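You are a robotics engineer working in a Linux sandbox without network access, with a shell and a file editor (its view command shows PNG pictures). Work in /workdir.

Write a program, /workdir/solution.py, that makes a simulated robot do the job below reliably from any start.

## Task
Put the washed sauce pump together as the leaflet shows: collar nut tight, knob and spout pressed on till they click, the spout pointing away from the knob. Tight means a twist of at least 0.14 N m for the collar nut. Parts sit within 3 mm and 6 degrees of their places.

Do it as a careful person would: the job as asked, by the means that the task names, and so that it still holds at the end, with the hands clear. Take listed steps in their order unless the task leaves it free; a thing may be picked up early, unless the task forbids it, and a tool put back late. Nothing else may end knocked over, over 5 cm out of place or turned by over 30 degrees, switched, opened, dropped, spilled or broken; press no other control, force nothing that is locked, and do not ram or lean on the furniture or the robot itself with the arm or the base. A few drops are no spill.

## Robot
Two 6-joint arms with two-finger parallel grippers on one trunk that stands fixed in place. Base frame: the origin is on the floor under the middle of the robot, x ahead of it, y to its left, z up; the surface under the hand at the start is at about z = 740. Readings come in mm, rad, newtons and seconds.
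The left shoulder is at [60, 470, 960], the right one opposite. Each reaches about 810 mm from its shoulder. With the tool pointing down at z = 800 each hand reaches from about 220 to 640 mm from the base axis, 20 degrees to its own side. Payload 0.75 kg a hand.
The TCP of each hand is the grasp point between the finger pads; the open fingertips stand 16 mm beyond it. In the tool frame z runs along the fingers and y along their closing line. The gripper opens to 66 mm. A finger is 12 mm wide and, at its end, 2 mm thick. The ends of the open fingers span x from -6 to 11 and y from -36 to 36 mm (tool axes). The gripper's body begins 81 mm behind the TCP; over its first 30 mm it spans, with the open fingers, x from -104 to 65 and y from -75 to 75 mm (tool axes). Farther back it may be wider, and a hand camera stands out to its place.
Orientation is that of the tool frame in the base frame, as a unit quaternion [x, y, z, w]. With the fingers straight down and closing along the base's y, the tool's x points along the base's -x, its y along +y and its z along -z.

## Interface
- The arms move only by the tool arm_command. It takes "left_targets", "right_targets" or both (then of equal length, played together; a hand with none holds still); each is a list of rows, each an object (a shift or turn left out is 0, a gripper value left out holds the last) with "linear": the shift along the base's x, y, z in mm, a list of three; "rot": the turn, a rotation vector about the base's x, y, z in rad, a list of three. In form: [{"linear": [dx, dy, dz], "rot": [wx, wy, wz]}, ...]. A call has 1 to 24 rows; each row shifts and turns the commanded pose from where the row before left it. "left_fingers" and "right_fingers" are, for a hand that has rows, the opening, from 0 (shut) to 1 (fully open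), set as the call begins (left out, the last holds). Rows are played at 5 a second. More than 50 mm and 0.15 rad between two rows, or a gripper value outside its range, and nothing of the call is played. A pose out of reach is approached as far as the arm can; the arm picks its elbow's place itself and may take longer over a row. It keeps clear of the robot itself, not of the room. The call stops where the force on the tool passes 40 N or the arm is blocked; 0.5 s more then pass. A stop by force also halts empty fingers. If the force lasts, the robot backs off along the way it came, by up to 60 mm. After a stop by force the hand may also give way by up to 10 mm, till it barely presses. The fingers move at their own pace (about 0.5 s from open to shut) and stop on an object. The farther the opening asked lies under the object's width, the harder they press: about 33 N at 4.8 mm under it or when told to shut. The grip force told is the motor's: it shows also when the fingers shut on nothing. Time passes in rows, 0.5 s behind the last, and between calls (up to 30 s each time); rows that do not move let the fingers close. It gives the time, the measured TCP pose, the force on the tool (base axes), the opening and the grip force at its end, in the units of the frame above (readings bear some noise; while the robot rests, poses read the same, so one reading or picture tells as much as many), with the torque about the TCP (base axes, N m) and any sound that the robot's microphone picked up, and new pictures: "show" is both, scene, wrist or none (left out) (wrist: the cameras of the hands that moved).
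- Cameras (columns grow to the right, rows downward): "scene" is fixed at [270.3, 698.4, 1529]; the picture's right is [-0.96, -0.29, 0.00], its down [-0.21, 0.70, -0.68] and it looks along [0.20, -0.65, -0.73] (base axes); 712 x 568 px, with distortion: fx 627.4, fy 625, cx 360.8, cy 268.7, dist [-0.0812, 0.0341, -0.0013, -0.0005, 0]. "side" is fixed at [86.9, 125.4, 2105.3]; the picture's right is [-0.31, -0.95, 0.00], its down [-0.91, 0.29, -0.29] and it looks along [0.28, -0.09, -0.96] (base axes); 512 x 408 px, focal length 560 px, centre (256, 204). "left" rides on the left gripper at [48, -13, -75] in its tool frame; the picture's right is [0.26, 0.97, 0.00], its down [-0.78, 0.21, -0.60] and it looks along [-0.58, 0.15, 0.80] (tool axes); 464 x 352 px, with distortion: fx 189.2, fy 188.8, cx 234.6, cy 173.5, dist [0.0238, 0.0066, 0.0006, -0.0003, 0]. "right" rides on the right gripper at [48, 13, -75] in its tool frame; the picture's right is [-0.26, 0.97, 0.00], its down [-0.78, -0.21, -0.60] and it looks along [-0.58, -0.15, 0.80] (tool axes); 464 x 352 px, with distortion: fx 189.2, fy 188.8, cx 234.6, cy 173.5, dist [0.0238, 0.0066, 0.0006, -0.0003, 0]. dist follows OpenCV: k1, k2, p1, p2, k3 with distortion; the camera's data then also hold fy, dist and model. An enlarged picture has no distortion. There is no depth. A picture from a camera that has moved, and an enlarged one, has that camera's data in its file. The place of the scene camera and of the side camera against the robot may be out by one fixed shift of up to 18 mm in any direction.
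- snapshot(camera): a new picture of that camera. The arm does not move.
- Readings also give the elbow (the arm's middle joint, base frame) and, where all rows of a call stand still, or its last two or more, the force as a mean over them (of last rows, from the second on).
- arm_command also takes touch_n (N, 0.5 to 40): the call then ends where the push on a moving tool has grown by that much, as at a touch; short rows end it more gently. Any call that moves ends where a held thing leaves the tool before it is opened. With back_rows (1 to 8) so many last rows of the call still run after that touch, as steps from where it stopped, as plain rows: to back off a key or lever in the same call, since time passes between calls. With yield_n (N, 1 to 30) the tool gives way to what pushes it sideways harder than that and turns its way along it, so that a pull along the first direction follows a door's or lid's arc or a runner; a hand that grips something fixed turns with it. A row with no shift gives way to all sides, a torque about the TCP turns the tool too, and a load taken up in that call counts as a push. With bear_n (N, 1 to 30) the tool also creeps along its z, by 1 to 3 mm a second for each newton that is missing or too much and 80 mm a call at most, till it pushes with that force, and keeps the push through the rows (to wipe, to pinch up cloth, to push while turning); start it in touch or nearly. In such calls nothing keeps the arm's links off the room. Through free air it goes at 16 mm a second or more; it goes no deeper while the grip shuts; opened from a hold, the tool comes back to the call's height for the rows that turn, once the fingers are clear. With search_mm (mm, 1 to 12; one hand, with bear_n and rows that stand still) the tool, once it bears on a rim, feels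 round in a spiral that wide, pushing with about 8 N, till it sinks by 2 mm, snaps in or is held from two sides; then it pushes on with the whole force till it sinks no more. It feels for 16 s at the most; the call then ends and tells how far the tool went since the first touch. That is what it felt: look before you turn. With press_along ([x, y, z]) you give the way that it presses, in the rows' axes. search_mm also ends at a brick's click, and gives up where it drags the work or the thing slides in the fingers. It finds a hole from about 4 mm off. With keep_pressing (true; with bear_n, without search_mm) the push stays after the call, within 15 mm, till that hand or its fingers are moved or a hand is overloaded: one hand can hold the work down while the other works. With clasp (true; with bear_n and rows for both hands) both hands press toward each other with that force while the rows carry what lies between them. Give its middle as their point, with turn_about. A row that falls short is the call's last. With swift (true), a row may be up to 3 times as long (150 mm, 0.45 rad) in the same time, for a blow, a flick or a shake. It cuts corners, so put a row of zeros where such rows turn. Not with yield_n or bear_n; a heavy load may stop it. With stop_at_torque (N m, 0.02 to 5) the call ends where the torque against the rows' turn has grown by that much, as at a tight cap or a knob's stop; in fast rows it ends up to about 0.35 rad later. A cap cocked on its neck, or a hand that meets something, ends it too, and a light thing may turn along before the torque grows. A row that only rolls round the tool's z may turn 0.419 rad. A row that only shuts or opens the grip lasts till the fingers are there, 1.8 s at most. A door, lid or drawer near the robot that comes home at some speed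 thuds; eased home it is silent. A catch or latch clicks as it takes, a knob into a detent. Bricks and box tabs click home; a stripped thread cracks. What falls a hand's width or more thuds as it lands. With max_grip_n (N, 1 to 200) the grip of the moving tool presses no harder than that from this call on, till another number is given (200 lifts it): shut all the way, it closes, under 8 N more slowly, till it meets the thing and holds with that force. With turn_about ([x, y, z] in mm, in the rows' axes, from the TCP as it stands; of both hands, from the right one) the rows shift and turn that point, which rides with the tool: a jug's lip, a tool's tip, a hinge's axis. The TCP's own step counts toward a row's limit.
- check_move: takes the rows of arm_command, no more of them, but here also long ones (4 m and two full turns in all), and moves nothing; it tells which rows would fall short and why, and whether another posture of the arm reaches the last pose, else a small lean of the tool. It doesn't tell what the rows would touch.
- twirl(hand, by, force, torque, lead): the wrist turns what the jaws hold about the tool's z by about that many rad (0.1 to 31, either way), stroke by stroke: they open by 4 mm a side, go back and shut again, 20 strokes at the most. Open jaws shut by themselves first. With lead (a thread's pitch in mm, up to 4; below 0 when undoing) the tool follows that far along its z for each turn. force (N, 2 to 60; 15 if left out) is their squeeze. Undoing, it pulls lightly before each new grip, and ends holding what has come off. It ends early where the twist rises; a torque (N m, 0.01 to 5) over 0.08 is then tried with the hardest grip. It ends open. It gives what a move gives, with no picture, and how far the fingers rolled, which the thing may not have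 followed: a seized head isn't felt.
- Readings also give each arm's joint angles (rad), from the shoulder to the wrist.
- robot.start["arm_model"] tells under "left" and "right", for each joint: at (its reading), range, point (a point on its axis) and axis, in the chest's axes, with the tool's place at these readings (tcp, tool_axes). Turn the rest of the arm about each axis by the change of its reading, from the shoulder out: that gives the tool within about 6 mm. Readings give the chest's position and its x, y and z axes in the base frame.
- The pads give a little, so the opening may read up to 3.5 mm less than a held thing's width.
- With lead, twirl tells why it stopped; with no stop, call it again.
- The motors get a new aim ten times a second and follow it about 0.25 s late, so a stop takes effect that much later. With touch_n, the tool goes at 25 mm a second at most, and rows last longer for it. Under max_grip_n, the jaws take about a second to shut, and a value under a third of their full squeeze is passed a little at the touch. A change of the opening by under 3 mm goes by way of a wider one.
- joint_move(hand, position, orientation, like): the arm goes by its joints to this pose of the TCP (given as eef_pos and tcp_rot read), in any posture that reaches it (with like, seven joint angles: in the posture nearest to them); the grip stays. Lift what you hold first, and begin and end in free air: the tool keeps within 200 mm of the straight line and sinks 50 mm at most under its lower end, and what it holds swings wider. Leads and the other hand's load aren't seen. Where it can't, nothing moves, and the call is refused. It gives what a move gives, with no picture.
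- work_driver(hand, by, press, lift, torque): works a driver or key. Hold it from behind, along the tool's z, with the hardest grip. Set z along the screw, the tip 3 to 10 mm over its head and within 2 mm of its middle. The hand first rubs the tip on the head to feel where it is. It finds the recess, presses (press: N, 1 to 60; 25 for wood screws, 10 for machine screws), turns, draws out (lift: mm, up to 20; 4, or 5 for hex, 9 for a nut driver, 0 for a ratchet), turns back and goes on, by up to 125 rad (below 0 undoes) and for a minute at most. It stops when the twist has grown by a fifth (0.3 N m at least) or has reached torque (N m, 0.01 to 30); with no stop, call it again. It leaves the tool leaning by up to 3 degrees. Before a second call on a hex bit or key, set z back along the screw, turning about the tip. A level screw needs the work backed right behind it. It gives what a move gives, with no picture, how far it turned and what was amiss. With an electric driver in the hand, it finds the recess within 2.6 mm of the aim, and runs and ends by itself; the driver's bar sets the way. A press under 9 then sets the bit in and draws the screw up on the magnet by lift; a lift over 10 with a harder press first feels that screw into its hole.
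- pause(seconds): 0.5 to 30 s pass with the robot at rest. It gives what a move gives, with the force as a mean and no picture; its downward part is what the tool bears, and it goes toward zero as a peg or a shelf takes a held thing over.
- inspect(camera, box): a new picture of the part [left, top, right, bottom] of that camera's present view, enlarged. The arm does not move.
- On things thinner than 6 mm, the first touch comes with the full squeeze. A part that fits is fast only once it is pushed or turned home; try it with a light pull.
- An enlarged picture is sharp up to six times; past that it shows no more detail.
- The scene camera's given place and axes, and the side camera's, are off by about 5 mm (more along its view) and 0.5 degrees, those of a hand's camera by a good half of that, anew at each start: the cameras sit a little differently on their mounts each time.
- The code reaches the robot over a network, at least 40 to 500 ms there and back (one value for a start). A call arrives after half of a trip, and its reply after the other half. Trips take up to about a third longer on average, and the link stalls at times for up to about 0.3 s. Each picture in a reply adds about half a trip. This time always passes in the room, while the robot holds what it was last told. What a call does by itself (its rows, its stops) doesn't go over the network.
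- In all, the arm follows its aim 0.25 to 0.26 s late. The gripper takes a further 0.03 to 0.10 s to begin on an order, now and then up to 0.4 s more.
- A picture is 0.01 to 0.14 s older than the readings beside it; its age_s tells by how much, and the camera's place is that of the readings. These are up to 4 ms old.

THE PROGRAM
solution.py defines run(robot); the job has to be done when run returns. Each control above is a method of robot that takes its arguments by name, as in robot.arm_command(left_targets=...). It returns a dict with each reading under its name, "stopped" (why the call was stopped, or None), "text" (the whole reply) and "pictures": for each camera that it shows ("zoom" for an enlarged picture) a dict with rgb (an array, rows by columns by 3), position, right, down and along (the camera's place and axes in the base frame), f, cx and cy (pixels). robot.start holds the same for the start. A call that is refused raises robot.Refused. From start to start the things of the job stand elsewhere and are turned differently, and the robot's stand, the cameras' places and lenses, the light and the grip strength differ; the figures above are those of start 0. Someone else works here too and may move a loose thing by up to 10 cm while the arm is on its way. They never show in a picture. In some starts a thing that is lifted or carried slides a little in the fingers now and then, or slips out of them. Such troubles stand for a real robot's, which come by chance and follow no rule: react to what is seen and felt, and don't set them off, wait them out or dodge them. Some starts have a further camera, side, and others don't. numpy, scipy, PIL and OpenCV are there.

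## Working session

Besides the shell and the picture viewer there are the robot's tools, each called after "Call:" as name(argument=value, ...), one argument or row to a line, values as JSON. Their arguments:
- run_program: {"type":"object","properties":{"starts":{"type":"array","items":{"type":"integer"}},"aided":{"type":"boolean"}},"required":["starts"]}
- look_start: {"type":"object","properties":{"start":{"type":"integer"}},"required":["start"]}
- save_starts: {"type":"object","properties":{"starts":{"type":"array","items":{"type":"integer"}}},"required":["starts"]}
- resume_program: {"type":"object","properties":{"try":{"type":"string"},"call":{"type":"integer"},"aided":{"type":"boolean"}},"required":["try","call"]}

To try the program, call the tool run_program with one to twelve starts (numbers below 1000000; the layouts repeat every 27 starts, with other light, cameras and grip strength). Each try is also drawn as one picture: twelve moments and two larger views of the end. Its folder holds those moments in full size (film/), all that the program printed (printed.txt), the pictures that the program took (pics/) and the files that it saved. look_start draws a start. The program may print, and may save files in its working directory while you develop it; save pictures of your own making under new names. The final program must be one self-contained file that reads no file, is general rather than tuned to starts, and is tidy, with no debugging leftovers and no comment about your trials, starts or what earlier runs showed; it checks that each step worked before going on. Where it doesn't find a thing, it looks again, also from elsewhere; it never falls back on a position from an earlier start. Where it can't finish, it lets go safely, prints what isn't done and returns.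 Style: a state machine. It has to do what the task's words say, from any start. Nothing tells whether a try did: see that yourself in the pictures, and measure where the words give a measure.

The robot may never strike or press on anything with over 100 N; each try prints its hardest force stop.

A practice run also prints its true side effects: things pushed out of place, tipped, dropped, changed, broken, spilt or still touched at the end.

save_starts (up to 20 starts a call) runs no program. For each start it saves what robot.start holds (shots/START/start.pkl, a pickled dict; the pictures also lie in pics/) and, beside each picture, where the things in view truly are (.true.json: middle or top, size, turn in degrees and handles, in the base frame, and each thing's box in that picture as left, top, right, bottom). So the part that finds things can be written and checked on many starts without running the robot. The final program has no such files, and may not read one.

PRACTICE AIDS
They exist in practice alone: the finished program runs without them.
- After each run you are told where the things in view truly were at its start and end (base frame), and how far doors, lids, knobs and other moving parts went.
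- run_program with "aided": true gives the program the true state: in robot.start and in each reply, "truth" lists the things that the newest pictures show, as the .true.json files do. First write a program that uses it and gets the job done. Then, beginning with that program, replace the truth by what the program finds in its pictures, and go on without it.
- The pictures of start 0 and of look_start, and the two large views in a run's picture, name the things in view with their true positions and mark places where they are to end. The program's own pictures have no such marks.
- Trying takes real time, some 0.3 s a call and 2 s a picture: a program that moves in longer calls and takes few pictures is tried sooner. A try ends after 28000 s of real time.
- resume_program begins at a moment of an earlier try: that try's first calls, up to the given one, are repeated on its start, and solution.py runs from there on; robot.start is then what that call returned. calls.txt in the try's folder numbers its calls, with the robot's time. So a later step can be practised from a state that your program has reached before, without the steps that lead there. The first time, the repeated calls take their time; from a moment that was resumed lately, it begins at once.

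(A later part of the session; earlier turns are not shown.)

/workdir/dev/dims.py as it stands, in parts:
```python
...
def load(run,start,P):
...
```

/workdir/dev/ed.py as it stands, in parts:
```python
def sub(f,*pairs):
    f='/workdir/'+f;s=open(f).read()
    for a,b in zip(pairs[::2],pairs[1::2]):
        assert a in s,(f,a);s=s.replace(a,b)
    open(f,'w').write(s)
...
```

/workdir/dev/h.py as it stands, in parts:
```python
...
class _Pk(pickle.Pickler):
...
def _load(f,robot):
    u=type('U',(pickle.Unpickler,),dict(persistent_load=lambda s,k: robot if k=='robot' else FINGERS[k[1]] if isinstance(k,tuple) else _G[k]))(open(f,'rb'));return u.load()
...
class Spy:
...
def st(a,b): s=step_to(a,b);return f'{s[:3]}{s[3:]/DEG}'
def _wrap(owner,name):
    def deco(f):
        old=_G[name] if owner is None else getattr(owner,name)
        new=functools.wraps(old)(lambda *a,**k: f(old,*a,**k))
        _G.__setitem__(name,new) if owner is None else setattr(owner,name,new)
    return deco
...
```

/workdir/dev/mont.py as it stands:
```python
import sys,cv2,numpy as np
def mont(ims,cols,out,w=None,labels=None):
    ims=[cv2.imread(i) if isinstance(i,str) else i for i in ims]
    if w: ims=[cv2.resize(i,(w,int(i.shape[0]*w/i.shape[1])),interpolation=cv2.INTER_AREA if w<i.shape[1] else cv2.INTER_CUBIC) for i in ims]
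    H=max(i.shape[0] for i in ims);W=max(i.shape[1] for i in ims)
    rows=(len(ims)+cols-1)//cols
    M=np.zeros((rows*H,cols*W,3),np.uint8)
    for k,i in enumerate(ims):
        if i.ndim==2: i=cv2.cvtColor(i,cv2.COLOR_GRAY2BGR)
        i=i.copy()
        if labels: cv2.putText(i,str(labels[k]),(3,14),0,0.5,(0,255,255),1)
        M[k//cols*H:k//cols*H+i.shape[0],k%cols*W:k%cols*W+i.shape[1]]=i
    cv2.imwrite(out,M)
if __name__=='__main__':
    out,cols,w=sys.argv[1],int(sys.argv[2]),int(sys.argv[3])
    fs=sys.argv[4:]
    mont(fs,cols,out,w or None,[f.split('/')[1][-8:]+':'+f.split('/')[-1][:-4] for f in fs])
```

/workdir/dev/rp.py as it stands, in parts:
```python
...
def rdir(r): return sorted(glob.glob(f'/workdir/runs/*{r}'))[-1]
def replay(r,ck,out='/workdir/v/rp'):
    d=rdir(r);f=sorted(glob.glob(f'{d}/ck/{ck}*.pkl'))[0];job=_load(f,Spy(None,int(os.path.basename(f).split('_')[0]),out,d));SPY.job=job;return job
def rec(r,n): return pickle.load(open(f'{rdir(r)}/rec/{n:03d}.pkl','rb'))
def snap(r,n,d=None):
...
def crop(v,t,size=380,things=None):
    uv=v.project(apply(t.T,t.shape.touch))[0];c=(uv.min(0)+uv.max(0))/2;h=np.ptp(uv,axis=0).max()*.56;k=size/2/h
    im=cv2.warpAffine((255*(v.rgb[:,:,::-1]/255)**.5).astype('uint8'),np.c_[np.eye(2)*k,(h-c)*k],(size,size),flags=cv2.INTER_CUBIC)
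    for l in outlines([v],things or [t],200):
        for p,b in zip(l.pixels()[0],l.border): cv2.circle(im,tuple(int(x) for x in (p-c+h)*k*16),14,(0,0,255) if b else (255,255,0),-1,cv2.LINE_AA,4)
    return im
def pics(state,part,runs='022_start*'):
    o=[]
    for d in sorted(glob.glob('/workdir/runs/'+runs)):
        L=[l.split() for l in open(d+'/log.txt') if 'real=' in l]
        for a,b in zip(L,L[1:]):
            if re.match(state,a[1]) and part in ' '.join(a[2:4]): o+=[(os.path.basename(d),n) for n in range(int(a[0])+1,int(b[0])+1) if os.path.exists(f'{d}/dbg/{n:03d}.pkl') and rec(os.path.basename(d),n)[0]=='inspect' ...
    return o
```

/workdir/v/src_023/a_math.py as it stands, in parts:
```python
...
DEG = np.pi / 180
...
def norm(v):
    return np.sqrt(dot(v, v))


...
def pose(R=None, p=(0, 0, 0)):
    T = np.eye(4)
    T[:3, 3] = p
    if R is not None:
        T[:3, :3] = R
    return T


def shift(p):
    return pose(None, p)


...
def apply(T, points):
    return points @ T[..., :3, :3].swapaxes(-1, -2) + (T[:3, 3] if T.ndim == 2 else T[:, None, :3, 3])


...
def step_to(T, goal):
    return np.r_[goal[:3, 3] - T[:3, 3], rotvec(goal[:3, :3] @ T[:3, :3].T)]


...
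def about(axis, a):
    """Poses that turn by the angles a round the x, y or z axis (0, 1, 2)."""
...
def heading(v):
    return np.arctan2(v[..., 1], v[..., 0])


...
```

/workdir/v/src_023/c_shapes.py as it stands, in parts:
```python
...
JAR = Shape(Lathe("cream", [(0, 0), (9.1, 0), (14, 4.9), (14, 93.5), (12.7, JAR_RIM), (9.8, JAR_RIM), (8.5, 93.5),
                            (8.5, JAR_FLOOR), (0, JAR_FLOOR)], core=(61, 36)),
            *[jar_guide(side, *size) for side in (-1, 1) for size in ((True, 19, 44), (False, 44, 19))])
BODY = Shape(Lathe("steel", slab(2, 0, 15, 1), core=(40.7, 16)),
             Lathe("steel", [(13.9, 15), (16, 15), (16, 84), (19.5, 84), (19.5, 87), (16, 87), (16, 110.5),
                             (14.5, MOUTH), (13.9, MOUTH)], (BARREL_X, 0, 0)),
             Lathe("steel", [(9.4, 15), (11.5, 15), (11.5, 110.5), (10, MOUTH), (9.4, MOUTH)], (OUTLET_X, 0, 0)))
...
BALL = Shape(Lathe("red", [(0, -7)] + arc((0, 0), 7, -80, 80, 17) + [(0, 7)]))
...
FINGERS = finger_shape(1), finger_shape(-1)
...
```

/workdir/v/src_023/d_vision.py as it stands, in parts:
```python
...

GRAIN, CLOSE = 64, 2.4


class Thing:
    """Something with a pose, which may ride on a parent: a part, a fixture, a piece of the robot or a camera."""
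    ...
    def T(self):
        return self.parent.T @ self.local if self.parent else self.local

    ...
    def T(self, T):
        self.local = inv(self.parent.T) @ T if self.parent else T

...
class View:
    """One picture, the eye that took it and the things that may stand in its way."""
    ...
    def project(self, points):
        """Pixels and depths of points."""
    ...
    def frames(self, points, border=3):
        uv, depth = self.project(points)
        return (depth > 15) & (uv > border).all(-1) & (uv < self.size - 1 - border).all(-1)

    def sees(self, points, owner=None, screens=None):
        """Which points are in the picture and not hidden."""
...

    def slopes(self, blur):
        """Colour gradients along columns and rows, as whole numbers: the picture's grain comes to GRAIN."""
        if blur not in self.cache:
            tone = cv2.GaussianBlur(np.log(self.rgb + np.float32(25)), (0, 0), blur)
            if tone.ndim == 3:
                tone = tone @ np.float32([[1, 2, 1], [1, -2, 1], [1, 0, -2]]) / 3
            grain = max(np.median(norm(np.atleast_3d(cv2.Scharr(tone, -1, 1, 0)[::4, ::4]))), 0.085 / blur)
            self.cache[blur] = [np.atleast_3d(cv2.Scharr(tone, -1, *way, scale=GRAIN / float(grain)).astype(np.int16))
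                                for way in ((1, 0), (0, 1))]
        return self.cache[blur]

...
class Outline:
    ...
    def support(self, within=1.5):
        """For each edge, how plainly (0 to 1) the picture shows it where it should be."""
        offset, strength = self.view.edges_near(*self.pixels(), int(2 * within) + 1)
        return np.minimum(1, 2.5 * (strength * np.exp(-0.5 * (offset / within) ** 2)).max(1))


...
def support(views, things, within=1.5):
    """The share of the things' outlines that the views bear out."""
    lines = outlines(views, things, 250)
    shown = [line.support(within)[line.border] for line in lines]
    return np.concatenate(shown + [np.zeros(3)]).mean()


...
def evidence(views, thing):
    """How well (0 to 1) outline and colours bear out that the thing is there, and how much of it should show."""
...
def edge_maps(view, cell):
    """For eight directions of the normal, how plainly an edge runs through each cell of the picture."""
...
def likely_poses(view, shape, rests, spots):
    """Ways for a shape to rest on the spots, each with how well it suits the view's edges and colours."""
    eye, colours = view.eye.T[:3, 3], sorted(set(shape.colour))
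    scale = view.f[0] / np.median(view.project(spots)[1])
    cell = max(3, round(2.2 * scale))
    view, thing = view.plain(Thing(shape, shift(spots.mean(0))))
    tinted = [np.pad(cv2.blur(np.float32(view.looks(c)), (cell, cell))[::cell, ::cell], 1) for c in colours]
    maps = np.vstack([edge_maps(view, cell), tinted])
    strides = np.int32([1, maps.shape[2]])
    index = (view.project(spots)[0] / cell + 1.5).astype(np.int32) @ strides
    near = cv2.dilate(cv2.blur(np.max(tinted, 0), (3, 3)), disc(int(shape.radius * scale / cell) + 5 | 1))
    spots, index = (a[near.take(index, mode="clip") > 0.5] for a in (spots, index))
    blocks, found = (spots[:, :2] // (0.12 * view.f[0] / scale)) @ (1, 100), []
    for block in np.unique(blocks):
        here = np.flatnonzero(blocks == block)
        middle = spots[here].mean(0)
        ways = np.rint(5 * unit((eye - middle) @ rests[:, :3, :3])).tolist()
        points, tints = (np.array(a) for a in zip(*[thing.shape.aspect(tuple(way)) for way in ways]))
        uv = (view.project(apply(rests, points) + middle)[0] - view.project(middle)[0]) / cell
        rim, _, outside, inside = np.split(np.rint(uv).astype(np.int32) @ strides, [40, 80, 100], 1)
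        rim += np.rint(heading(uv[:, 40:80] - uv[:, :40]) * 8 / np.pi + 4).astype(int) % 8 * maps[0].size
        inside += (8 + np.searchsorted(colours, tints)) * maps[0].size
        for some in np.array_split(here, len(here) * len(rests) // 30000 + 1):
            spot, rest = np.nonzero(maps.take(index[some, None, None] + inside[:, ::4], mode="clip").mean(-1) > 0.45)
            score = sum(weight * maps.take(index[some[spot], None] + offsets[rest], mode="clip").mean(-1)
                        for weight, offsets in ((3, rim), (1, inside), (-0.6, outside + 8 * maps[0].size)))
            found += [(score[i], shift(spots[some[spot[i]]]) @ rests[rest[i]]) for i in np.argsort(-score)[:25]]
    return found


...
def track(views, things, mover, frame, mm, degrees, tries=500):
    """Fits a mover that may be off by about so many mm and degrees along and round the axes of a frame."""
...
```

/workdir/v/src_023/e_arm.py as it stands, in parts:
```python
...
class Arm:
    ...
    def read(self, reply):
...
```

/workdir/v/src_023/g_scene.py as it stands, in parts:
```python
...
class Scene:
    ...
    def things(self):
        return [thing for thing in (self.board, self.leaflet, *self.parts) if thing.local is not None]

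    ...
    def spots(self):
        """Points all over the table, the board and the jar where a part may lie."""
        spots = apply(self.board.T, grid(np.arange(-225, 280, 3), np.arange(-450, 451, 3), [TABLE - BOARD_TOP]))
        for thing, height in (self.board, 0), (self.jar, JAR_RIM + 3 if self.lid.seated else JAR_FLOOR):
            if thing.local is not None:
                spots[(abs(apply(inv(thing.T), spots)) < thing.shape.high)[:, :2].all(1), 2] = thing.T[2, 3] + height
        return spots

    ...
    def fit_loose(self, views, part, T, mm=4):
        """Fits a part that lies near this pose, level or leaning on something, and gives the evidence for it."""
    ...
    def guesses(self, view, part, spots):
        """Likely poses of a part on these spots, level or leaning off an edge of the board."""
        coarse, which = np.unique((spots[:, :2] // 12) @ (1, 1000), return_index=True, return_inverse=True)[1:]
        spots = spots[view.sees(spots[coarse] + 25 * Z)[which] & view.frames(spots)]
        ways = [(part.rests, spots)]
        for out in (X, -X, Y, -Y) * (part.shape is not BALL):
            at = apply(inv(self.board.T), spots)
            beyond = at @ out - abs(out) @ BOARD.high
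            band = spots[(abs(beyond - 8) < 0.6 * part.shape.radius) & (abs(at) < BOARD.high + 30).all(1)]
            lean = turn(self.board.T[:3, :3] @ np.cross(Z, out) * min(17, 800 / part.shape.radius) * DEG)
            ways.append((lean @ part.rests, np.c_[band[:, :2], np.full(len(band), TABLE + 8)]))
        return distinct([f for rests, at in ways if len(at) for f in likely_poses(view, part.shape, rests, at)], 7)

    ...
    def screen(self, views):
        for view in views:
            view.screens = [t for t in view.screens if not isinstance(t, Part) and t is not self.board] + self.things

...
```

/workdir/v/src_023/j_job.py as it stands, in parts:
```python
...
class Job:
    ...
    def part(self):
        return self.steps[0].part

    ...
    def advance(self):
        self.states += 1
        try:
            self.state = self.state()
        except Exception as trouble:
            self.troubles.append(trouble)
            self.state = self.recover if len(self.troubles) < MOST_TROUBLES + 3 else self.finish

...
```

```bash
cd /workdir; cat > /tmp/t5.py <<'E'
exec(open('/workdir/dev/rp.py').read())
QUIET=True
def tru(r,n,name):
    t=[t for t in rec(r,n)[2].get('truth',[]) if t['name'].endswith(name)];return t[0] if t else None
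last=None
for r,n in pics('TAKE|CARRY|PUT','spout','02[23]_start*'):
    v=snap(r,n);p=v.things['spout']
    if not p.held: continue
    t,b=tru(r,n,'spout'),tru(r,n,'lid')
    if not t: continue
    F=[f for f in v.screens if f.name=='finger'];F=sorted(F,key=lambda f:norm(f.T[:3,3]-v.eye.T[:3,3]))[:2]
    hand=pose(F[0].T[:3,:3],(F[0].T[:3,3]+F[1].T[:3,3])/2);pads=hand@shift((3,0,9))
    ref=(heading(v.things['lid'].T[:,0])/DEG-b['yaw']) if b else 0
    err=lambda: (heading(p.T[:,0])/DEG-t['yaw']-ref+180)%360-180
    s0,e0,T0=support([v],[p]),err(),p.T
    out=''
    if s0<0.66 or abs(e0)>3:
        t0=time.process_time()
        s1=track([v],[p],p,pads,(1.5,0.6,1.5),(9,4,9),6000);s1=track([v],[p],p,pads,(1.5,0.6,1.5),2.5,1000)
        out='-> %.2f %.1f %s cpu %.1f'%(s1,err(),st(T0,p.T),time.process_time()-t0)
        print(r,n,'tilt',t['tilt'],'%.2f %.1f'%(s0,e0),out)
    else: print(r[-2:],n,'%.2f %.1f'%(s0,e0),end=' | ')
E
python3 /tmp/t5.py
```

```text
022_start27 704 tilt 102 0.81 6.8 -> 0.86 7.4 [ 0.1  0.6 -0.4][-0.2  0.6  0.5] cpu 0.2
022_start27 726 tilt 103 0.76 3.5 -> 0.76 3.5 [-0.  0. -0.][-0. -0. -0.] cpu 0.2
27 733 0.69 -0.3 | 27 739 0.70 0.1 | 27 742 0.70 0.0 | 27 759 0.69 0.9 | 27 766 0.72 0.8 | 27 771 0.70 0.8 | 27 776 0.73 1.0 | 28 498 0.75 0.3 | 28 505 0.78 0.0 | 28 511 0.74 -0.0 | 28 515 0.73 -0.1 | 28 531 0.71 0.0 | 28 538 0.83 -0.2 | 28 543 0.81 0.3 | 30 576 0.77 -0.3 | 30 583 0.68 0.2 | 022_start30 587 tilt 0 0.61 -1.0 -> 0.64 -0.9 [ 0.2 -0.4  0.2][-0.9 -0.2  0.2] cpu 0.3
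30 591 0.70 -0.8 | 30 608 0.71 -1.4 | 30 616 0.77 -0.7 | 30 619 0.72 0.1 | 30 622 0.76 -0.1 | 34 590 0.75 0.4 | 022_start34 598 tilt 0 0.66 0.0 -> 0.68 -3.9 [ 0.1 -0.3  0.1][-0.5 -0.2 -4. ] cpu 0.3
022_start34 602 tilt 0 0.64 -0.4 -> 0.65 0.6 [ 0.1 -0.2  0.1][-1.1 -0.1  1. ] cpu 0.3
022_start34 606 tilt 0 0.65 -0.2 -> 0.64 0.3 [ 0.1 -0.3  0.1][-0.9 -0.1  0.5] cpu 0.3
34 624 0.76 -0.6 | 34 632 0.73 -0.6 | 34 636 0.78 -0.3 | 41 695 0.85 0.8 | 41 702 0.82 0.2 | 41 709 0.81 1.2 | 41 712 0.78 1.0 | 41 728 0.77 0.6 | 41 735 0.68 -0.1 | 41 739 0.66 0.0 | 45 658 0.81 0.6 | 45 665 0.85 0.7 | 45 670 0.84 -0.3 | 022_start45 686 tilt 0 0.66 -0.6 -> 0.66 -0.6 [-0.  0. -0.][0. 0. 0.] cpu 0.2
022_start45 694 tilt 1 0.64 -0.2 -> 0.64 -0.3 [ 0.1 -0.3 -0.3][-0.3 -0.1 -0.1] cpu 0.3
45 700 0.67 0.2 | 46 604 0.83 -0.8 | 46 612 0.75 -1.1 | 46 619 0.78 -1.4 | 46 623 0.77 -1.8 | 46 650 0.70 0.3 | 022_start46 658 tilt 0 0.59 -0.6 -> 0.60 -6.1 [ 0.1 -1.1  0.1][-0.7 -0.2 -5.5] cpu 0.3
022_start46 662 tilt 1 0.61 -0.7 -> 0.64 -9.0 [ 0.1 -0.6  0.3][ 0.  -0.5 -8.3] cpu 0.3
022_start46 668 tilt 0 0.62 -0.4 -> 0.67 -3.3 [ 0.1 -0.7  0.2][-0.8 -0.2 -2.9] cpu 0.3
46 685 0.68 0.0 | 46 693 0.76 0.2 | 46 699 0.68 0.1 | 46 703 0.69 -0.2 | 31 592 0.89 0.7 | 31 598 0.89 0.7 | 31 601 0.86 0.6 | 31 604 0.86 0.0 | 31 608 0.83 0.4 | 31 623 0.86 -0.0 | 31 630 0.76 -0.1 | 31 633 0.78 0.0 | 31 637 0.77 0.3 | 33 617 0.78 0.7 | 33 624 0.71 -0.3 | 33 629 0.77 -0.2 | 33 633 0.77 -0.0 | 35 729 0.84 0.9 | 35 738 0.79 0.3 | 35 741 0.77 0.4 | 35 744 0.78 -0.8 | 35 762 0.70 -0.3 | 35 770 0.73 -0.6 | 35 774 0.73 0.4 | 35 780 0.75 0.2 | 36 586 0.74 2.0 | 023_start36 594 tilt 1 0.62 1.2 -> 0.65 -7.6 [-3.4 -0.6  1.8][-2.2  7.6 -8.4] cpu 0.3
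36 600 0.71 0.4 | 023_start36 616 tilt 0 0.62 -2.6 -> 0.58 -8.2 [-1.1 -1.4  0.7][-3.9  2.5 -5.5] cpu 0.3
36 624 0.71 -0.4 | 023_start36 628 tilt 0 0.64 0.2 -> 0.67 5.6 [-0.1  0.1  0.1][ 0.1 -0.7  5.3] cpu 0.3
023_start36 632 tilt 0 0.63 2.3 -> 0.63 -1.2 [-0.1  0.  -0. ][ 0.1  0.2 -3.6] cpu 0.2
023_start37 689 tilt 103 0.66 0.5 -> 0.66 0.4 [-0.  -0.   0.1][-0.1  0.  -0. ] cpu 0.3
37 705 0.70 -0.6 | 023_start37 712 tilt 1 0.63 -0.1 -> 0.64 4.4 [-0.1 -3.1  0.2][-4.5  0.3  4.6] cpu 0.2
023_start37 716 tilt 0 0.49 -5.9 -> 0.57 -2.2 [-0.1 -2.2  0.8][-5.4  0.7  3.7] cpu 0.3
023_start37 721 tilt 4 0.59 -8.0 -> 0.64 -9.1 [-0.1 -1.1  0.1][-1.2  0.1 -1.1] cpu 0.3
023_start37 724 tilt 0 0.48 -11.1 -> 0.51 -8.6 [ 0.2 -3.   1.1][-5.9 -0.5  2.5] cpu 0.3
023_start37 731 tilt 1 0.66 -12.3 -> 0.62 -15.6 [ 0.7 -5.   0.9][-7.  -1.2 -3.3] cpu 0.3
023_start37 747 tilt 0 0.47 -11.7 -> 0.72 -0.6 [-3.1  0.3  1.8][-0.1 -1.3 11.2] cpu 0.4
023_start37 755 tilt 2 0.45 -12.5 -> 0.68 -0.5 [-0.2 -1.6  0.7][ 0.7 -0.3 12.1] cpu 0.3
023_start37 758 tilt 2 0.39 -11.3 -> 0.67 -0.4 [-0.2 -3.2  0.5][ 0.6  0.7 10.9] cpu 0.3
023_start37 764 tilt 1 0.36 -12.4 -> 0.66 0.4 [-0.4 -0.2 -0.2][ 1.2  0.7 12.8] cpu 0.3
023_start37 771 tilt 1 0.31 -12.3 -> 0.66 0.7 [-0.3  0.  -0.8][ 1.1  0.8 12.9] cpu 0.3
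023_start37 776 tilt 1 0.38 -13.7 -> 0.67 -0.1 [-0.   2.3 -1. ][ 5.1  0.9 13.6] cpu 0.4
023_start37 779 tilt 5 0.37 -12.8 -> 0.63 -0.0 [-0.2  0.3  0.1][ 5.5 -0.1 12.7] cpu 0.3
023_start37 784 tilt 5 0.42 -13.1 -> 0.67 -0.1 [-0.3 -0.2  1.2][ 6.8 -1.5 12.9] cpu 0.3
38 580 0.71 0.2 | 023_start38 587 tilt 0 0.58 -0.6 -> 0.60 -0.7 [ 0.  -1.4  0.2][-1.7 -0.2 -0.2] cpu 0.3
38 590 0.66 -0.7 | 38 595 0.68 -0.9 | 38 612 0.78 -0.9 | 38 620 0.74 -0.8 | 38 625 0.75 -0.8 | 38 628 0.73 -1.3 | 39 690 0.79 -0.4 | 39 697 0.78 -0.4 | 39 700 0.80 -0.2 | 39 704 0.73 -0.3 | 40 567 0.79 0.0 | 40 574 0.69 0.5 | 40 577 0.67 0.4 | 023_start40 581 tilt 0 0.65 0.3 -> 0.66 0.3 [ 0.4 -1.7  0.3][-2.  -0.4 -0. ] cpu 0.2
40 598 0.85 -0.6 | 40 605 0.73 -1.4 | 40 608 0.80 -0.4 | 40 612 0.81 -0.5 | 
```

```bash
cd /workdir; cat > /tmp/t6.py <<'E'
exec(open('/workdir/dev/rp.py').read())
job=replay('023_start35','000')
t0=time.time()
keep={}
@_wrap(Scene,'review')
def _(old,S,views):
    keep['views']=list(views)
    r=old(S,views)
    if len(views)>=9: raise SystemExit
    return r
try:
    job.advance();job.advance()
except SystemExit as e: print(e)
print(job.troubles,time.time()-t0)
_Pk(open('/tmp/s35.pkl','wb')).dump((job.scene,keep['views']))
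E
python3 /tmp/t6.py; cat > /tmp/t7.py <<'E'
exec(open('/workdir/dev/rp.py').read())
Spy(None,0,'/workdir/v/rp');QUIET=True
S,V=_load('/tmp/s35.pkl',SPY)
b=S.body;ims=[];lab=[]
for flip in 0,180:
    T=shift((623,-164,752))@about(2,(3+flip)*DEG)
    print(flip,S.fit_loose(V,b,T,8),b.middle,[('%.2f/%.2f'%evidence([v],b)) for v in V])
    if not flip: T0=b.T
b.T=T0;S.screen(V)
for i,v in enumerate(V):
    if v.frames(b.middle):
        ims.append(crop(v,b));lab.append(str(i))
b.local=None;S.screen(V)
for i,v in enumerate(V):
    if v.frames(apply(T0,BODY.middle)):
        print(i,[(int(norm(apply(T,BODY.middle)-apply(T0,BODY.middle))),int(norm(step_to(T,T0)[3:])/DEG)) for T in S.guesses(v,b,S.spots())])
mont(ims,4,'/workdir/v/a.png',380,lab)
E
python3 /tmp/t7.py
```

```text
[] 247.73645424842834
0 0.6896261161245949 [ 627.4 -173.   808.2] ['0.57/0.23', '0.49/0.19', '0.00/0.00', '0.50/0.44', '0.69/0.62', '0.00/0.00', '0.54/0.19', '0.29/0.11', '0.04/0.07']
180 0.30094203958144944 [ 630.8 -173.8  807.6] ['0.20/0.31', '0.19/0.19', '0.00/0.00', '0.28/0.46', '0.29/0.62', '0.00/0.00', '0.27/0.17', '0.25/0.15', '0.00/0.00']
0 [(118, 94), (97, 94), (81, 97), (299, 160), (120, 161), (82, 96), (97, 93)]
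1 [(277, 137), (293, 94), (300, 152), (321, 91), (308, 167), (114, 93), (94, 93)]
2 [(111, 91), (131, 91), (135, 178), (283, 111), (143, 106), (266, 7), (178, 177)]
3 [(47, 97), (265, 117), (35, 97), (60, 97), (318, 128), (282, 171), (87, 91)]
4 [(105, 92), (289, 106), (512, 91), (482, 106), (271, 106), (42, 177), (290, 129)]
```

View /workdir/v/a.png

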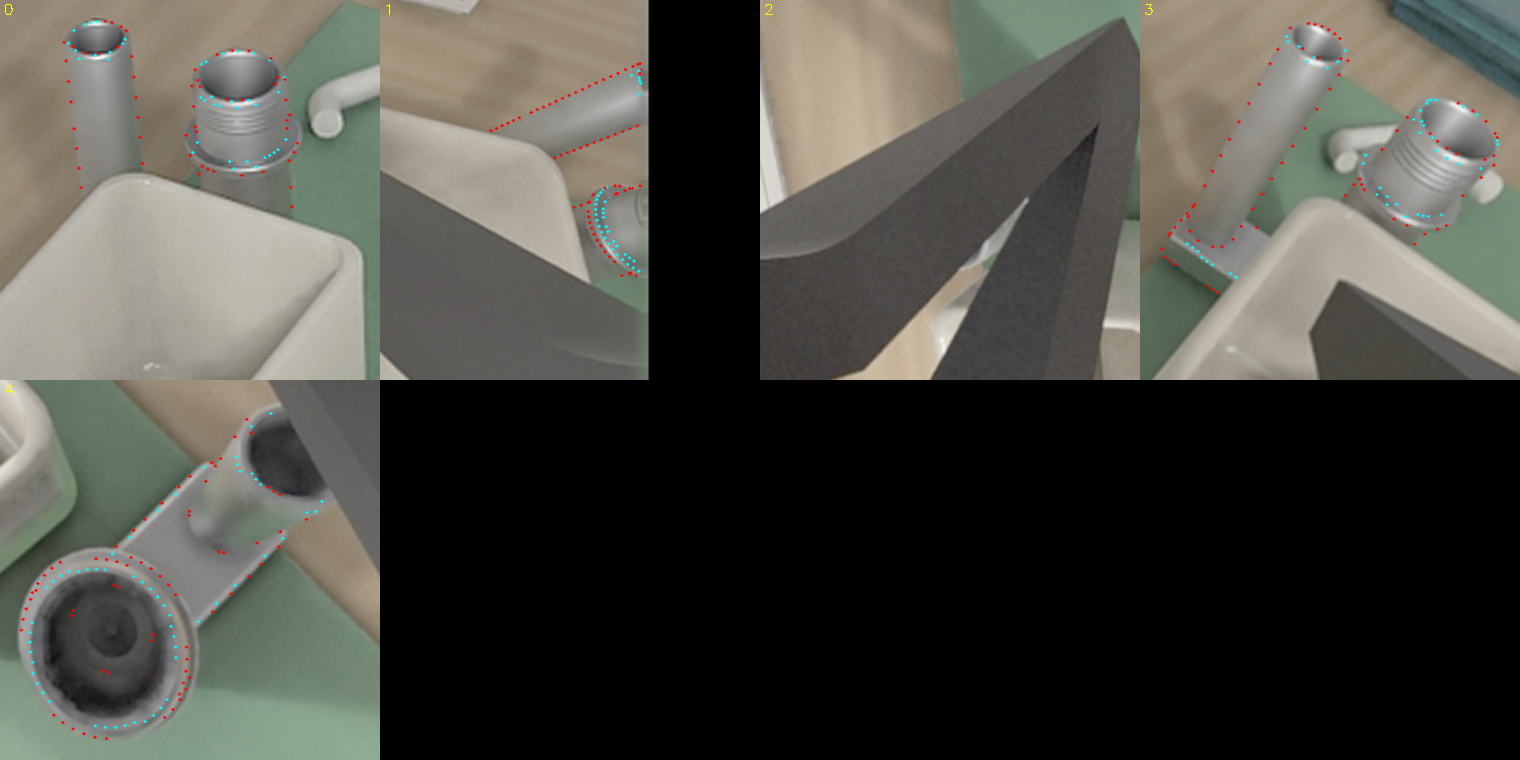

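```bash
cd /workdir; cat dev/sv.py; cat > dev/ov.py <<'E'
exec(open('/workdir/dev/rp.py').read())
Spy(None,0,'/workdir/v/rp');QUIET=True
def stitch(tiles,size):
    f = tiles[0]["f"]
    centres = [np.array([tile["cx"], tile["cy"]]) * f / tile["f"] for tile in tiles]
    centre = np.max(centres, 0)
    total = np.zeros((*(centre - np.min(centres, 0) + size).astype(int)[::-1], 4), np.float32)
    for tile, own in zip(tiles, centres):
        fade = np.float32(np.outer(*map(np.hanning, tile["rgb"].shape[:2])) + 1e-4)[..., None]
        total += cv2.warpAffine(np.dstack([tile["rgb"] * fade, fade]), np.c_[np.eye(2) * f / tile["f"], centre - own],total.shape[1::-1], borderMode=cv2.BORDER_REPLICATE)
    return {"rgb": (total[..., :3] / total[..., 3:]).astype(np.uint8), "f": f, "cx": centre[0], "cy": centre[1]}
def first_survey(r):
    "views of the first survey and the scene as believed after it"
    d=rdir(r);f=sorted(glob.glob(d+'/ck/*_make_room.pkl'))[0];N=int(os.path.basename(f)[:3]);job=_load(f,SPY);V=[];tiles=[]
    for n in range(1,min(N,84)+1):
        nm,k,rp=rec(r,n)
        if nm=='inspect':
            tiles.append(rp['pictures']['zoom'])
            if os.path.exists(f'{d}/dbg/{n:03d}.pkl'):
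                S=pickle.load(open(f'{d}/dbg/{n:03d}.pkl','rb'));F=[Thing(s,T,None,1.2) for s,T in zip(FINGERS*2,S['fingers'])] if k['camera'] in('left','right') else []
                v=View(stitch(tiles,np.array(tiles[0]['rgb'].shape[1::-1])),Thing(None,S['eye']),F);v.cam=k['camera'];V.append(v);tiles=[]
    return job.scene,V
def off(p,T,T0):
    return norm(apply(T,p.shape.middle)-apply(T0,p.shape.middle)),min(norm(step_to(T@w,T0)[3:]) for w in p.twins[::max(1,len(p.twins)//48)])/DEG*(p.shape is not BALL)
E
cat > /tmp/t8.py <<'E'
exec(open('/workdir/dev/ov.py').read())
tot=collections.Counter()
for r in sys.argv[2:]:
    S,V=first_survey('023_start'+r);line=r+' '
    for p in [getattr(S,k) for k in sys.argv[1].split(',')]:
        T0=p.T;S.screen(V);sh=[evidence([v],p)[1] for v in V];p.local=None;S.screen(V);line+=' | '+p.name.split()[-1]
        for v,s in zip(V,sh):
            if s>0.18:
                t=time.process_time();G=S.guesses(v,p,S.spots());tot['cpu']+=time.process_time()-t
                k=[i for i,T in enumerate(G) if off(p,T,T0)[0]<16 and off(p,T,T0)[1]<30];line+=' %.1f:%s'%(s,k[0] if k else '-');tot[p.name,bool(k)]+=1
        p.T=T0
    print(line,flush=True)
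print(tot)
E
python3 /tmp/t8.py body,plunger,spout 31 33 35 36 > /tmp/o1 & python3 /tmp/t8.py body,plunger,spout 37 38 39 40 > /tmp/o2; wait; cat /tmp/o1 /tmp/o2
```

```text
exec(open('/workdir/dev/lay.py').read())
os.makedirs('/workdir/v/sv',exist_ok=True)
def gather():
    for d in sorted(glob.glob('/workdir/runs/*_start*')):
        s=int(d.split('start')[-1]);f=f'/workdir/v/sv/{s}.pkl';n=int(os.path.basename(d)[:3])
        if os.path.exists(f): continue
        if n==8:
            x=pickle.load(open(d+'/data.pkl','rb'));pickle.dump([(x['D'][c],told_pose(x['start']['pictures'][c])) for c in x['D']],open(f,'wb'))
        elif n>=19 and os.path.exists(d+'/start.pkl'):
            try:
                spy=Spy(None,0,'/workdir/v/rp',d);spy.start=pickle.load(open(d+'/start.pkl','rb'));J=Job(spy);J.use(None)
                V=[c.mosaic(grid((250, 760), (-480, 480), (TABLE, TABLE + 60)), 0.8, []) for c in J.cameras]
                pickle.dump([(dict(rgb=v.rgb,f=v.f[0],cx=v.centre[0]+.5,cy=v.centre[1]+.5),v.eye.T) for v in V],open(f,'wb'))
            except BaseException as e: print(d,repr(e)[:80])
def views_of(s,n=2): return [View(p,Thing(None,T)) for p,T in pickle.load(open(f'/workdir/v/sv/{s}.pkl','rb'))[:n]]
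SV=sorted(int(os.path.basename(f)[:-4]) for f in glob.glob('/workdir/v/sv/*.pkl'))
def true_at(s,W):
    tr=truth0(s);b=np.array([t for t in tr if 'board' in t['name']][0]['centre']);off=(W.board.T[:3,3]-b)*(1,1,0)
    return lambda p:[(np.array(t['centre'])+off,t) for t in tr if t['name'].endswith(p.name.split()[-1])]
def err(at,p):
    if p.local is None: return 999
    return min(norm((c-p.middle)[:2]) for c,t in at(p))
Spy(None,0,'/workdir/v/rp')
def good(s):
    "views and a scene with the poses from both cameras; wrong ones left out"
    global board_in
    f=f'/workdir/v/good{s}.pkl';V=views_of(s)
    if not os.path.exists(f):
        W=Scene(V);W.find_leaflet(V);W.review(V);at=true_at(s,W)
        for p in W.parts:
            if err(at,p)>=8: p.local=None
        for p in W.parts:
            if p.local is None:
                for c,t in at(p):
                    if any(q is not p and q.local is not None and norm(q.middle-c)<10 for q in W.parts): continue
                    W.screen(V);R=[(W.fit_loose(V,p,shift(np.r_[c[:2],t['foot_top_z'][0]])@T),p.T) for T in p.rests if abs(angle(T[:3,2],Z)/DEG-t['tilt'])<30];sc,p.local=max(R,key=lambda r:r[0])
                    print(s,'patched',p.name,sc,err(at,p))
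        pickle.dump(([v.eye.T for v in V],[t.local for t in [W.board,W.leaflet]+W.parts]),open(f,'wb'))
    E,L=pickle.load(open(f,'rb'));old=board_in;board_in=lambda v:L[0];W=Scene(V);board_in=old
    for v,T in zip(V,E): v.eye.T=T
    for t,T in zip([W.board,W.leaflet]+W.parts,L): t.local=T
    W.screen(V);return V,W
31  | body 0.6:0 0.7:1 0.3:1 | plunger 1.0:0 0.9:0 | spout 0.6:- 0.8:0 1.0:- 0.7:0
33  | body 0.3:3 0.7:1 0.4:- 0.3:0 | plunger 0.6:- 0.9:0 0.9:0 | spout 1.0:0 0.3:4
35  | body 0.2:- 0.2:- 0.4:- 0.7:- | plunger 0.9:0 0.9:0 0.2:- 0.2:- | spout 0.9:0 0.9:0 0.4:- 1.0:0 1.0:0
36  | body 0.6:0 0.6:0 | plunger 1.0:0 0.8:0 | spout 0.9:1 0.7:4
Counter({'cpu': 26.461508359999993, ('spout', True): 10, ('pump body', True): 8, ('plunger', True): 8, ('pump body', False): 5, ('spout', False): 3, ('plunger', False): 3})
37  | body 0.6:0 0.7:0 0.6:0 | plunger 0.9:0 0.9:0 0.9:0 | spout 1.0:0 1.0:0 1.0:0 1.0:0
38  | body 0.7:0 0.5:0 0.3:4 | plunger 0.9:0 0.3:- 0.9:0 | spout 1.0:0 1.0:0 1.0:0
39  | body 0.6:1 0.7:0 0.6:0 | plunger 1.0:0 1.0:0 0.4:- | spout 1.0:0 1.0:0 1.0:0
40  | body 0.6:0 0.6:0 0.3:- | plunger 0.9:1 0.9:0 0.7:0 | spout 1.0:0 1.0:0 0.9:0
Counter({'cpu': 24.103109222999993, ('spout', True): 13, ('pump body', True): 11, ('plunger', True): 10, ('plunger', False): 2, ('pump body', False): 1})
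```

```bash
cd /workdir; cat dev/ed.py; python3 - <<'E'
import sys;sys.path.insert(0,'dev')
from ed import *
sub('d_vision','''    maps = np.vstack([edge_maps(view, cell), tinted])
''','''    maps = np.vstack([edge_maps(view, cell), tinted])
    blind = np.pad(view.blind()[::cell, ::cell], 1)
    maps[:, blind] = np.maximum(maps[:, blind].T, [BL[0]] * 8 + [BL[1]] * len(colours)).T
''')
sub('d_vision','''    def slopes(self, blur):''','''    def blind(self):
        """Which pixels the jar or a finger takes up."""
        mask = np.zeros(self.size[::-1], np.uint8)
        for thing in self.screens:
            if thing.shape in (JAR, *FINGERS):
                uv, depth = self.project(apply(thing.T, thing.shape.touch))
                cv2.fillConvexPoly(mask, cv2.convexHull(np.int32(uv[depth >= min(15, depth.max())])), 1)
        return mask > 0

    def slopes(self, blur):''')
sub('d_vision','GRAIN, CLOSE = 64, 2.4','GRAIN, CLOSE = 64, 2.4\nBL=[0.1,0.5]')
sub('g_scene','''        spots = spots[view.sees(spots[coarse] + 25 * Z)[which] & view.frames(spots)]
''','''        in_sight = view.sees(spots[coarse] + 25 * Z) | view.sees(spots[coarse] + 0.8 * part.shape.high * Z)
        spots = spots[in_sight[which] & view.frames(spots)]
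''')
E
sed -i 's/^tot=collections.Counter()/tot=collections.Counter();BL[:]=eval(os.environ["BL"])/' /tmp/t8.py
BL=0.1,0.5 python3 /tmp/t8.py body,plunger,spout 31 33 35 38 40 > /tmp/o1 & BL=0.2,0.6 python3 /tmp/t8.py body,plunger,spout 31 33 35 38 40 > /tmp/o2; wait; cat /tmp/o1 /tmp/o2; grep -n "def aspect" -A22 src/b_solids.py
```

```text
def sub(f,*pairs):
    f='/workdir/'+f;s=open(f).read()
    for a,b in zip(pairs[::2],pairs[1::2]):
        assert a in s,(f,a);s=s.replace(a,b)
    open(f,'w').write(s)
def cut(f,a,b,new):
    "replace from a up to (not including) b; b None: to the end"
    f='/workdir/'+f;s=open(f).read();i=s.index(a);j=len(s) if b is None else s.index(b,i+1)
    open(f,'w').write(s[:i]+new+s[j:])
234:    def aspect(self, way):
235-        """From far off in a direction: points on, along, just outside and inside the outline, with the colours."""
236-        eye = 900 * unit(np.add(way, (0.11, 0.13, 0.17)))
237-        (edge, border), skin = self.outline(eye, 120), self.front(eye, 24)
238-        edge = np.resize(thinned(edge[border & ~self.hides(self.edge[edge], eye, -0.4)], 40), 40)
239-        rim, out = self.edge[edge], unit(self.left[edge] + self.right[edge])
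240-        return np.vstack([rim, rim + 0.1 * self.way[edge], rim[::2] + 5 * out[::2], self.skin[skin]]), self.colour[skin]Traceback (most recent call last):
  File "<stdin>", line 3, in <module>
  File "/workdir/dev/ed.py", line 2, in sub
    f='/workdir/'+f;s=open(f).read()
                      ~~~~^^^
FileNotFoundError: [Errno 2] No such file or directory: '/workdir/d_vision'
Traceback (most recent call last):
  File "/tmp/t8.py", line 2, in <module>
    tot=collections.Counter();BL[:]=eval(os.environ["BL"])
                              ^^
NameError: name 'BL' is not defined
Traceback (most recent call last):
  File "/tmp/t8.py", line 2, in <module>
    tot=collections.Counter();BL[:]=eval(os.environ["BL"])
                              ^^
NameError: name 'BL' is not defined
```

```bash
cd /workdir; sed -i "s#f='/workdir/'+f;#f='/workdir/'+(f if '/' in f else f'src/{f}.py');#" dev/ed.py; python3 - <<'E'
import sys;sys.path.insert(0,'dev')
from ed import *
sub('d_vision','''    maps = np.vstack([edge_maps(view, cell), tinted])
''','''    maps = np.vstack([edge_maps(view, cell), tinted])
    blind = np.pad(view.blind()[::cell, ::cell], 1)
    maps[:, blind] = np.maximum(maps[:, blind].T, [BL[0]] * 8 + [BL[1]] * len(colours)).T
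''')
sub('d_vision','''    def slopes(self, blur):''','''    def blind(self):
        """Which pixels the jar or a finger takes up."""
        mask = np.zeros(self.size[::-1], np.uint8)
        for thing in self.screens:
            if thing.shape in (JAR, *FINGERS):
                uv, depth = self.project(apply(thing.T, thing.shape.touch))
                cv2.fillConvexPoly(mask, cv2.convexHull(np.int32(uv[depth >= min(15, depth.max())])), 1)
        return mask > 0

    def slopes(self, blur):''')
sub('d_vision','GRAIN, CLOSE = 64, 2.4','GRAIN, CLOSE = 64, 2.4\nBL=[0.1,0.5]')
sub('g_scene','''        spots = spots[view.sees(spots[coarse] + 25 * Z)[which] & view.frames(spots)]
''','''        in_sight = view.sees(spots[coarse] + 25 * Z) | view.sees(spots[coarse] + 0.8 * part.shape.high * Z)
        spots = spots[in_sight[which] & view.frames(spots)]
''')
E
BL=0.1,0.5 python3 /tmp/t8.py body,plunger,spout 31 33 35 38 40 > /tmp/o1 & BL=0.2,0.6 python3 /tmp/t8.py body,plunger,spout 31 33 35 38 40 > /tmp/o2; wait; cat /tmp/o1 /tmp/o2
```

```text
31  | body 0.6:0 0.7:0 0.3:3 | plunger 1.0:1 0.9:0 | spout 0.6:- 0.8:0 1.0:- 0.7:0
33  | body 0.3:0 0.7:2 0.4:- 0.3:- | plunger 0.6:2 0.9:0 0.9:- | spout 1.0:0 0.3:2
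35  | body 0.2:0 0.2:- 0.4:0 0.7:0 | plunger 0.9:0 0.9:1 0.2:- 0.2:- | spout 0.9:0 0.9:0 0.4:0 1.0:0 1.0:0
38  | body 0.7:0 0.5:1 0.3:- | plunger 0.9:0 0.3:- 0.9:0 | spout 1.0:0 1.0:0 1.0:0
40  | body 0.6:0 0.6:0 0.3:- | plunger 0.9:1 0.9:0 0.7:0 | spout 1.0:0 1.0:0 0.9:0
Counter({'cpu': 38.895274294, ('spout', True): 15, ('pump body', True): 12, ('plunger', True): 11, ('pump body', False): 5, ('plunger', False): 4, ('spout', False): 2})
31  | body 0.6:1 0.7:0 0.3:- | plunger 1.0:1 0.9:0 | spout 0.6:- 0.8:0 1.0:- 0.7:0
33  | body 0.3:0 0.7:- 0.4:- 0.3:- | plunger 0.6:3 0.9:0 0.9:- | spout 1.0:0 0.3:2
35  | body 0.2:0 0.2:- 0.4:0 0.7:0 | plunger 0.9:0 0.9:3 0.2:- 0.2:- | spout 0.9:0 0.9:0 0.4:- 1.0:0 1.0:0
38  | body 0.7:0 0.5:0 0.3:- | plunger 0.9:0 0.3:- 0.9:0 | spout 1.0:0 1.0:0 1.0:0
40  | body 0.6:0 0.6:0 0.3:3 | plunger 0.9:1 0.9:0 0.7:0 | spout 1.0:0 1.0:0 0.9:0
Counter({'cpu': 41.57700103700001, ('spout', True): 14, ('pump body', True): 11, ('plunger', True): 11, ('pump body', False): 6, ('plunger', False): 4, ('spout', False): 3})
```

```bash
cd /workdir; python3 - <<'E'
import sys;sys.path.insert(0,'dev')
from ed import *
sub('d_vision','''    blind = np.pad(view.blind()[::cell, ::cell], 1)
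    maps[:, blind] = np.maximum(maps[:, blind].T, [BL[0]] * 8 + [BL[1]] * len(colours)).T
''','''    fingers, blind = (np.pad(view.taken_by(*FINGERS, *more)[::cell, ::cell], 1) for more in ([], [JAR]))
    maps[:, fingers] = 0
    maps[:, blind] = np.maximum(maps[:, blind].T, [BL[0]] * 8 + [BL[1]] * len(colours)).T
''','''    def blind(self):
        """Which pixels the jar or a finger takes up."""''','''    def taken_by(self, *shapes):
        """Which pixels the things of these shapes take up."""''','in (JAR, *FINGERS):','in shapes:')
E
BL=0.1,0.5 python3 /tmp/t8.py body,plunger,spout 31 33 35 38 40 > /tmp/o1 & BL=0.03,0.45 python3 /tmp/t8.py body,plunger,spout 31 33 35 38 40 > /tmp/o2; wait; cat /tmp/o1 /tmp/o2
```

```text
31  | body 0.6:0 0.7:0 0.3:2 | plunger 1.0:1 0.9:0 | spout 0.6:- 0.8:0 1.0:- 0.7:0
33  | body 0.3:0 0.7:0 0.4:5 0.3:- | plunger 0.6:2 0.9:0 0.9:- | spout 1.0:0 0.3:1
35  | body 0.2:0 0.2:- 0.4:0 0.7:0 | plunger 0.9:0 0.9:1 0.2:- 0.2:- | spout 0.9:0 0.9:0 0.4:0 1.0:0 1.0:0
38  | body 0.7:0 0.5:- 0.3:- | plunger 0.9:0 0.3:- 0.9:0 | spout 1.0:0 1.0:0 1.0:0
40  | body 0.6:0 0.6:0 0.3:- | plunger 0.9:1 0.9:0 0.7:0 | spout 1.0:0 1.0:0 0.9:0
Counter({'cpu': 28.171877873999986, ('spout', True): 15, ('pump body', True): 12, ('plunger', True): 11, ('pump body', False): 5, ('plunger', False): 4, ('spout', False): 2})
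31  | body 0.6:0 0.7:0 0.3:1 | plunger 1.0:1 0.9:0 | spout 0.6:- 0.8:0 1.0:- 0.7:0
33  | body 0.3:0 0.7:0 0.4:6 0.3:- | plunger 0.6:1 0.9:0 0.9:5 | spout 1.0:0 0.3:2
35  | body 0.2:1 0.2:- 0.4:1 0.7:0 | plunger 0.9:0 0.9:1 0.2:- 0.2:- | spout 0.9:0 0.9:0 0.4:0 1.0:0 1.0:0
38  | body 0.7:0 0.5:- 0.3:- | plunger 0.9:0 0.3:- 0.9:0 | spout 1.0:0 1.0:0 1.0:0
40  | body 0.6:0 0.6:0 0.3:- | plunger 0.9:1 0.9:0 0.7:0 | spout 1.0:0 1.0:0 0.9:0
Counter({'cpu': 30.27191111000001, ('spout', True): 15, ('pump body', True): 12, ('plunger', True): 12, ('pump body', False): 5, ('plunger', False): 3, ('spout', False): 2})
```

```bash
cd /workdir; python3 - <<'E'
import sys;sys.path.insert(0,'dev')
from ed import *
sub('d_vision','\nBL=[0.1,0.5]','','[BL[0]] * 8 + [BL[1]] *','[0.05] * 8 + [0.47] *')
E
dev/lg 023_start37 133 183 'settle' | cut -c1-150; dev/lg 023_start39 62 85 'settle' | cut -c1-150
```

```text
133 track pump body 0.61 [2. 0.4 -0.1][-0. -1.5 -0.3]
133 track pump body 0.60 [-0. 0.1 -0.1][-0.1 -0.1 -0.3]
133 track pump body 0.62 [-0. -0. 0.2][0.2 0.1 0.3]
133 CARRY pump body right t=208
133 RELAY [392. 136. 752.]
135 orient 0.82 [-1.6 2.3 1.7][-0.1 0.1 -0.4] at [407. 121. 895.] pitch 44
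135 track pump body 0.68 [0.3 0.3 -0.3][-0.1 -0.2 0.4]
135 PUT pump body right t=214
139 lower 2.34 F [-8.6 -13.3 4.]
140 grip 48.70 0.10 [1. 0.2 -1.4] F [-6.1 -10.4 0.]
141 PLAN pump body right t=224
141 pick 1.83 left 32
141 true [388 136 808] t0 y136 mine [392. 136. 808.]
141 APPROACH pump body right t=224
147 orient 0.79 [-1.6 -0.9 -0.7][0.1 -0.5 -0.3] at [425. 152. 907.] pitch -45
148 loose pump body 0.63 71 [2.9 -3.4 0.9][0. -0.5 1.9]
148 loose pump body 0.21 -21 [-1.3 0.8 -0.7][0.5 0.8 0.1]
148 pick 1.98 left 32
148 TAKE pump body left t=238
150 track pump body 0.83 [0.5 0. -0.1][0.2 -0.1 -0.3]
152 grip 30.70 20.00 [-0.3 -0.3 -0.1] F [-2.1 3.1 2.7]
154 track pump body 0.77 [-0.8 -1.4 -0.7][-0.6 0.2 0.4]
154 CARRY pump body left t=246
158 orient 0.90 [1.2 1.5 0.3][-0. 0.2 0.1] at [508. 66. 981.] pitch -44
158 track pump body 0.60 [-3.1 -2.6 -0.7][-1.4 0.4 -0.3]
158 track pump body 0.59 [-0.1 1. 0.5][0.4 -0.2 -0.3]
158 track pump body 0.60 [-14.6 1.6 1.9][0.7 4.8 -5.4]
161 orient 0.63 [0.3 1.2 0.9][0. -0. -0.1] at [496. -155. 880.] pitch 37
162 track eye 0.91 [-0.8 -0.5 -0.8][0.3 -0.5 0.1]
164 gauge 50 30 86 83 [0. -4.5 4.5] [-2.2 -0.2 -0.2] miss [3.1 8.1 -98.][3.8 -0.4 0.4]
164 PUT pump body left t=268
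167 gauge 74 19 85 71 [12.5 1.6 -7.6] [-0.7 -13.1 -0.3] miss [-25.3 -0.3 -66.2][0.8 13.2 0.4]
167 TROUBLE the pump body can't be lined up
167 true [530 57 907] t27 y-85 mine [530. 44. 901.]
167 RECOVER pump body left t=273
168 CARRY pump body left t=275
168 RELAY [392. 136. 752.]
175 orient 0.77 [-0.6 -0.8 -0.7][0.3 -0.3 0.] at [410. 125. 894.] pitch -33
175 track pump body 0.73 [-4.5 0.4 -5.2][-1.3 3.1 0.]
175 PUT pump body left t=296
177 lower 0.48 F [0.7 -1.9 1.]
178 grip 47.80 0.20 [1.2 0.7 -0.5] F [0. 0.4 0.1]
179 PLAN pump body left t=303
179 pick 1.82 left 32
179 true [394 120 808] t0 y-174 mine [392. 136. 808.]
179 APPROACH pump body left t=303
181 orient 0.73 [0.6 -0.3 0.8][0. 0.1 -0.] at [428. 152. 911.] pitch -45
182 loose pump body 0.23 -11 [2.2 5.9 5.4][3.2 6.2 2.9]
182 loose pump body 0.17 -37 [7.3 -5. -4.5][-3.4 -4.2 -5.2]
182 find pump body 0 0
182 TROUBLE the pump body is not where it was
182 true [394 120 808] t0 y-174 mine None
182 pick 1.82 left 32
182 RECOVER pump body left t=306
183 SURVEY pump body left t=310
 62 track pump body 0.85 [0.8 3. 0.5][1.4 -0.4 0.5]
 62 CARRY pump body left t=116
 66 orient 0.91 [0.3 -1. -2.3][0. 0. 0.] at [614. 67. 976.] pitch -61
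 66 track pump body 0.47 [16.8 4.3 -2.8][2.3 -9.8 1.2]
 66 track pump body 0.54 [48.8 -2.2 14.3][-0.8 -28. 0.]
 66 track pump body 0.57 [-5.4 -7.5 -1.7][-4.2 3.1 -0.8]
 69 orient 0.73 [0.3 -0.2 1.][0. -0.2 -0.1] at [527. -128. 884.] pitch 37
 69 track jar 0.80 [-0.5 -0.2 0.2][0. 0.1 -0.]
 70 track eye 0.90 [-0.1 0.2 -0.7][0.2 -0.2 0.]
 72 gauge 49 37 52 89 [-13. -2.1 -0.8] [-1.1 2.1 -2.6] miss [-46. 9.7 -98.1][4.2 32.3 0.4]
 72 CARRY pump body left t=139
 72 RELAY [483. 88. 752.]
 77 orient 0.75 [-0.5 -0.3 -0.1][-0.3 -0.3 0.1] at [461. 104. 903.] pitch -30
 77 track pump body 0.60 [-4.9 -2.6 -1.9][-1.2 2.6 0.4]
 77 track pump body 0.62 [1.3 1.1 -1.5][0.2 -0.4 0.1]
 77 track pump body 0.59 [0.7 -3.5 0.1][-1.3 -0.5 -2.2]
 77 PUT pump body left t=153
 79 lower -4.56 F [0.5 -0.7 0.2]
 80 grip 48.80 0.10 [0.7 0.4 0.6] F [-0.2 1.2 1.]
 81 PLAN pump body left t=159
 81 pick 2.51 left 23
 81 true [489 110 808] t0 y-60 mine [483. 88. 808.]
 81 APPROACH pump body left t=159
 83 orient 0.65 [1.3 -0.3 2.][-0.4 0.3 0.2] at [465. 41. 894.] pitch -67
 84 loose pump body 0.36 9 [-5.1 5.6 0.9][0.2 0.2 9.3]
 84 loose pump body 0.22 -11 [0.6 0.1 0.1][0.4 -0.2 -1.9]
 84 find pump body 0 0
 84 TROUBLE the pump body is not where it was
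 84 true [489 110 808] t0 y-60 mine None
 84 pick 2.51 left 23
 84 RECOVER pump body left t=162
 85 SURVEY pump body left t=166
```

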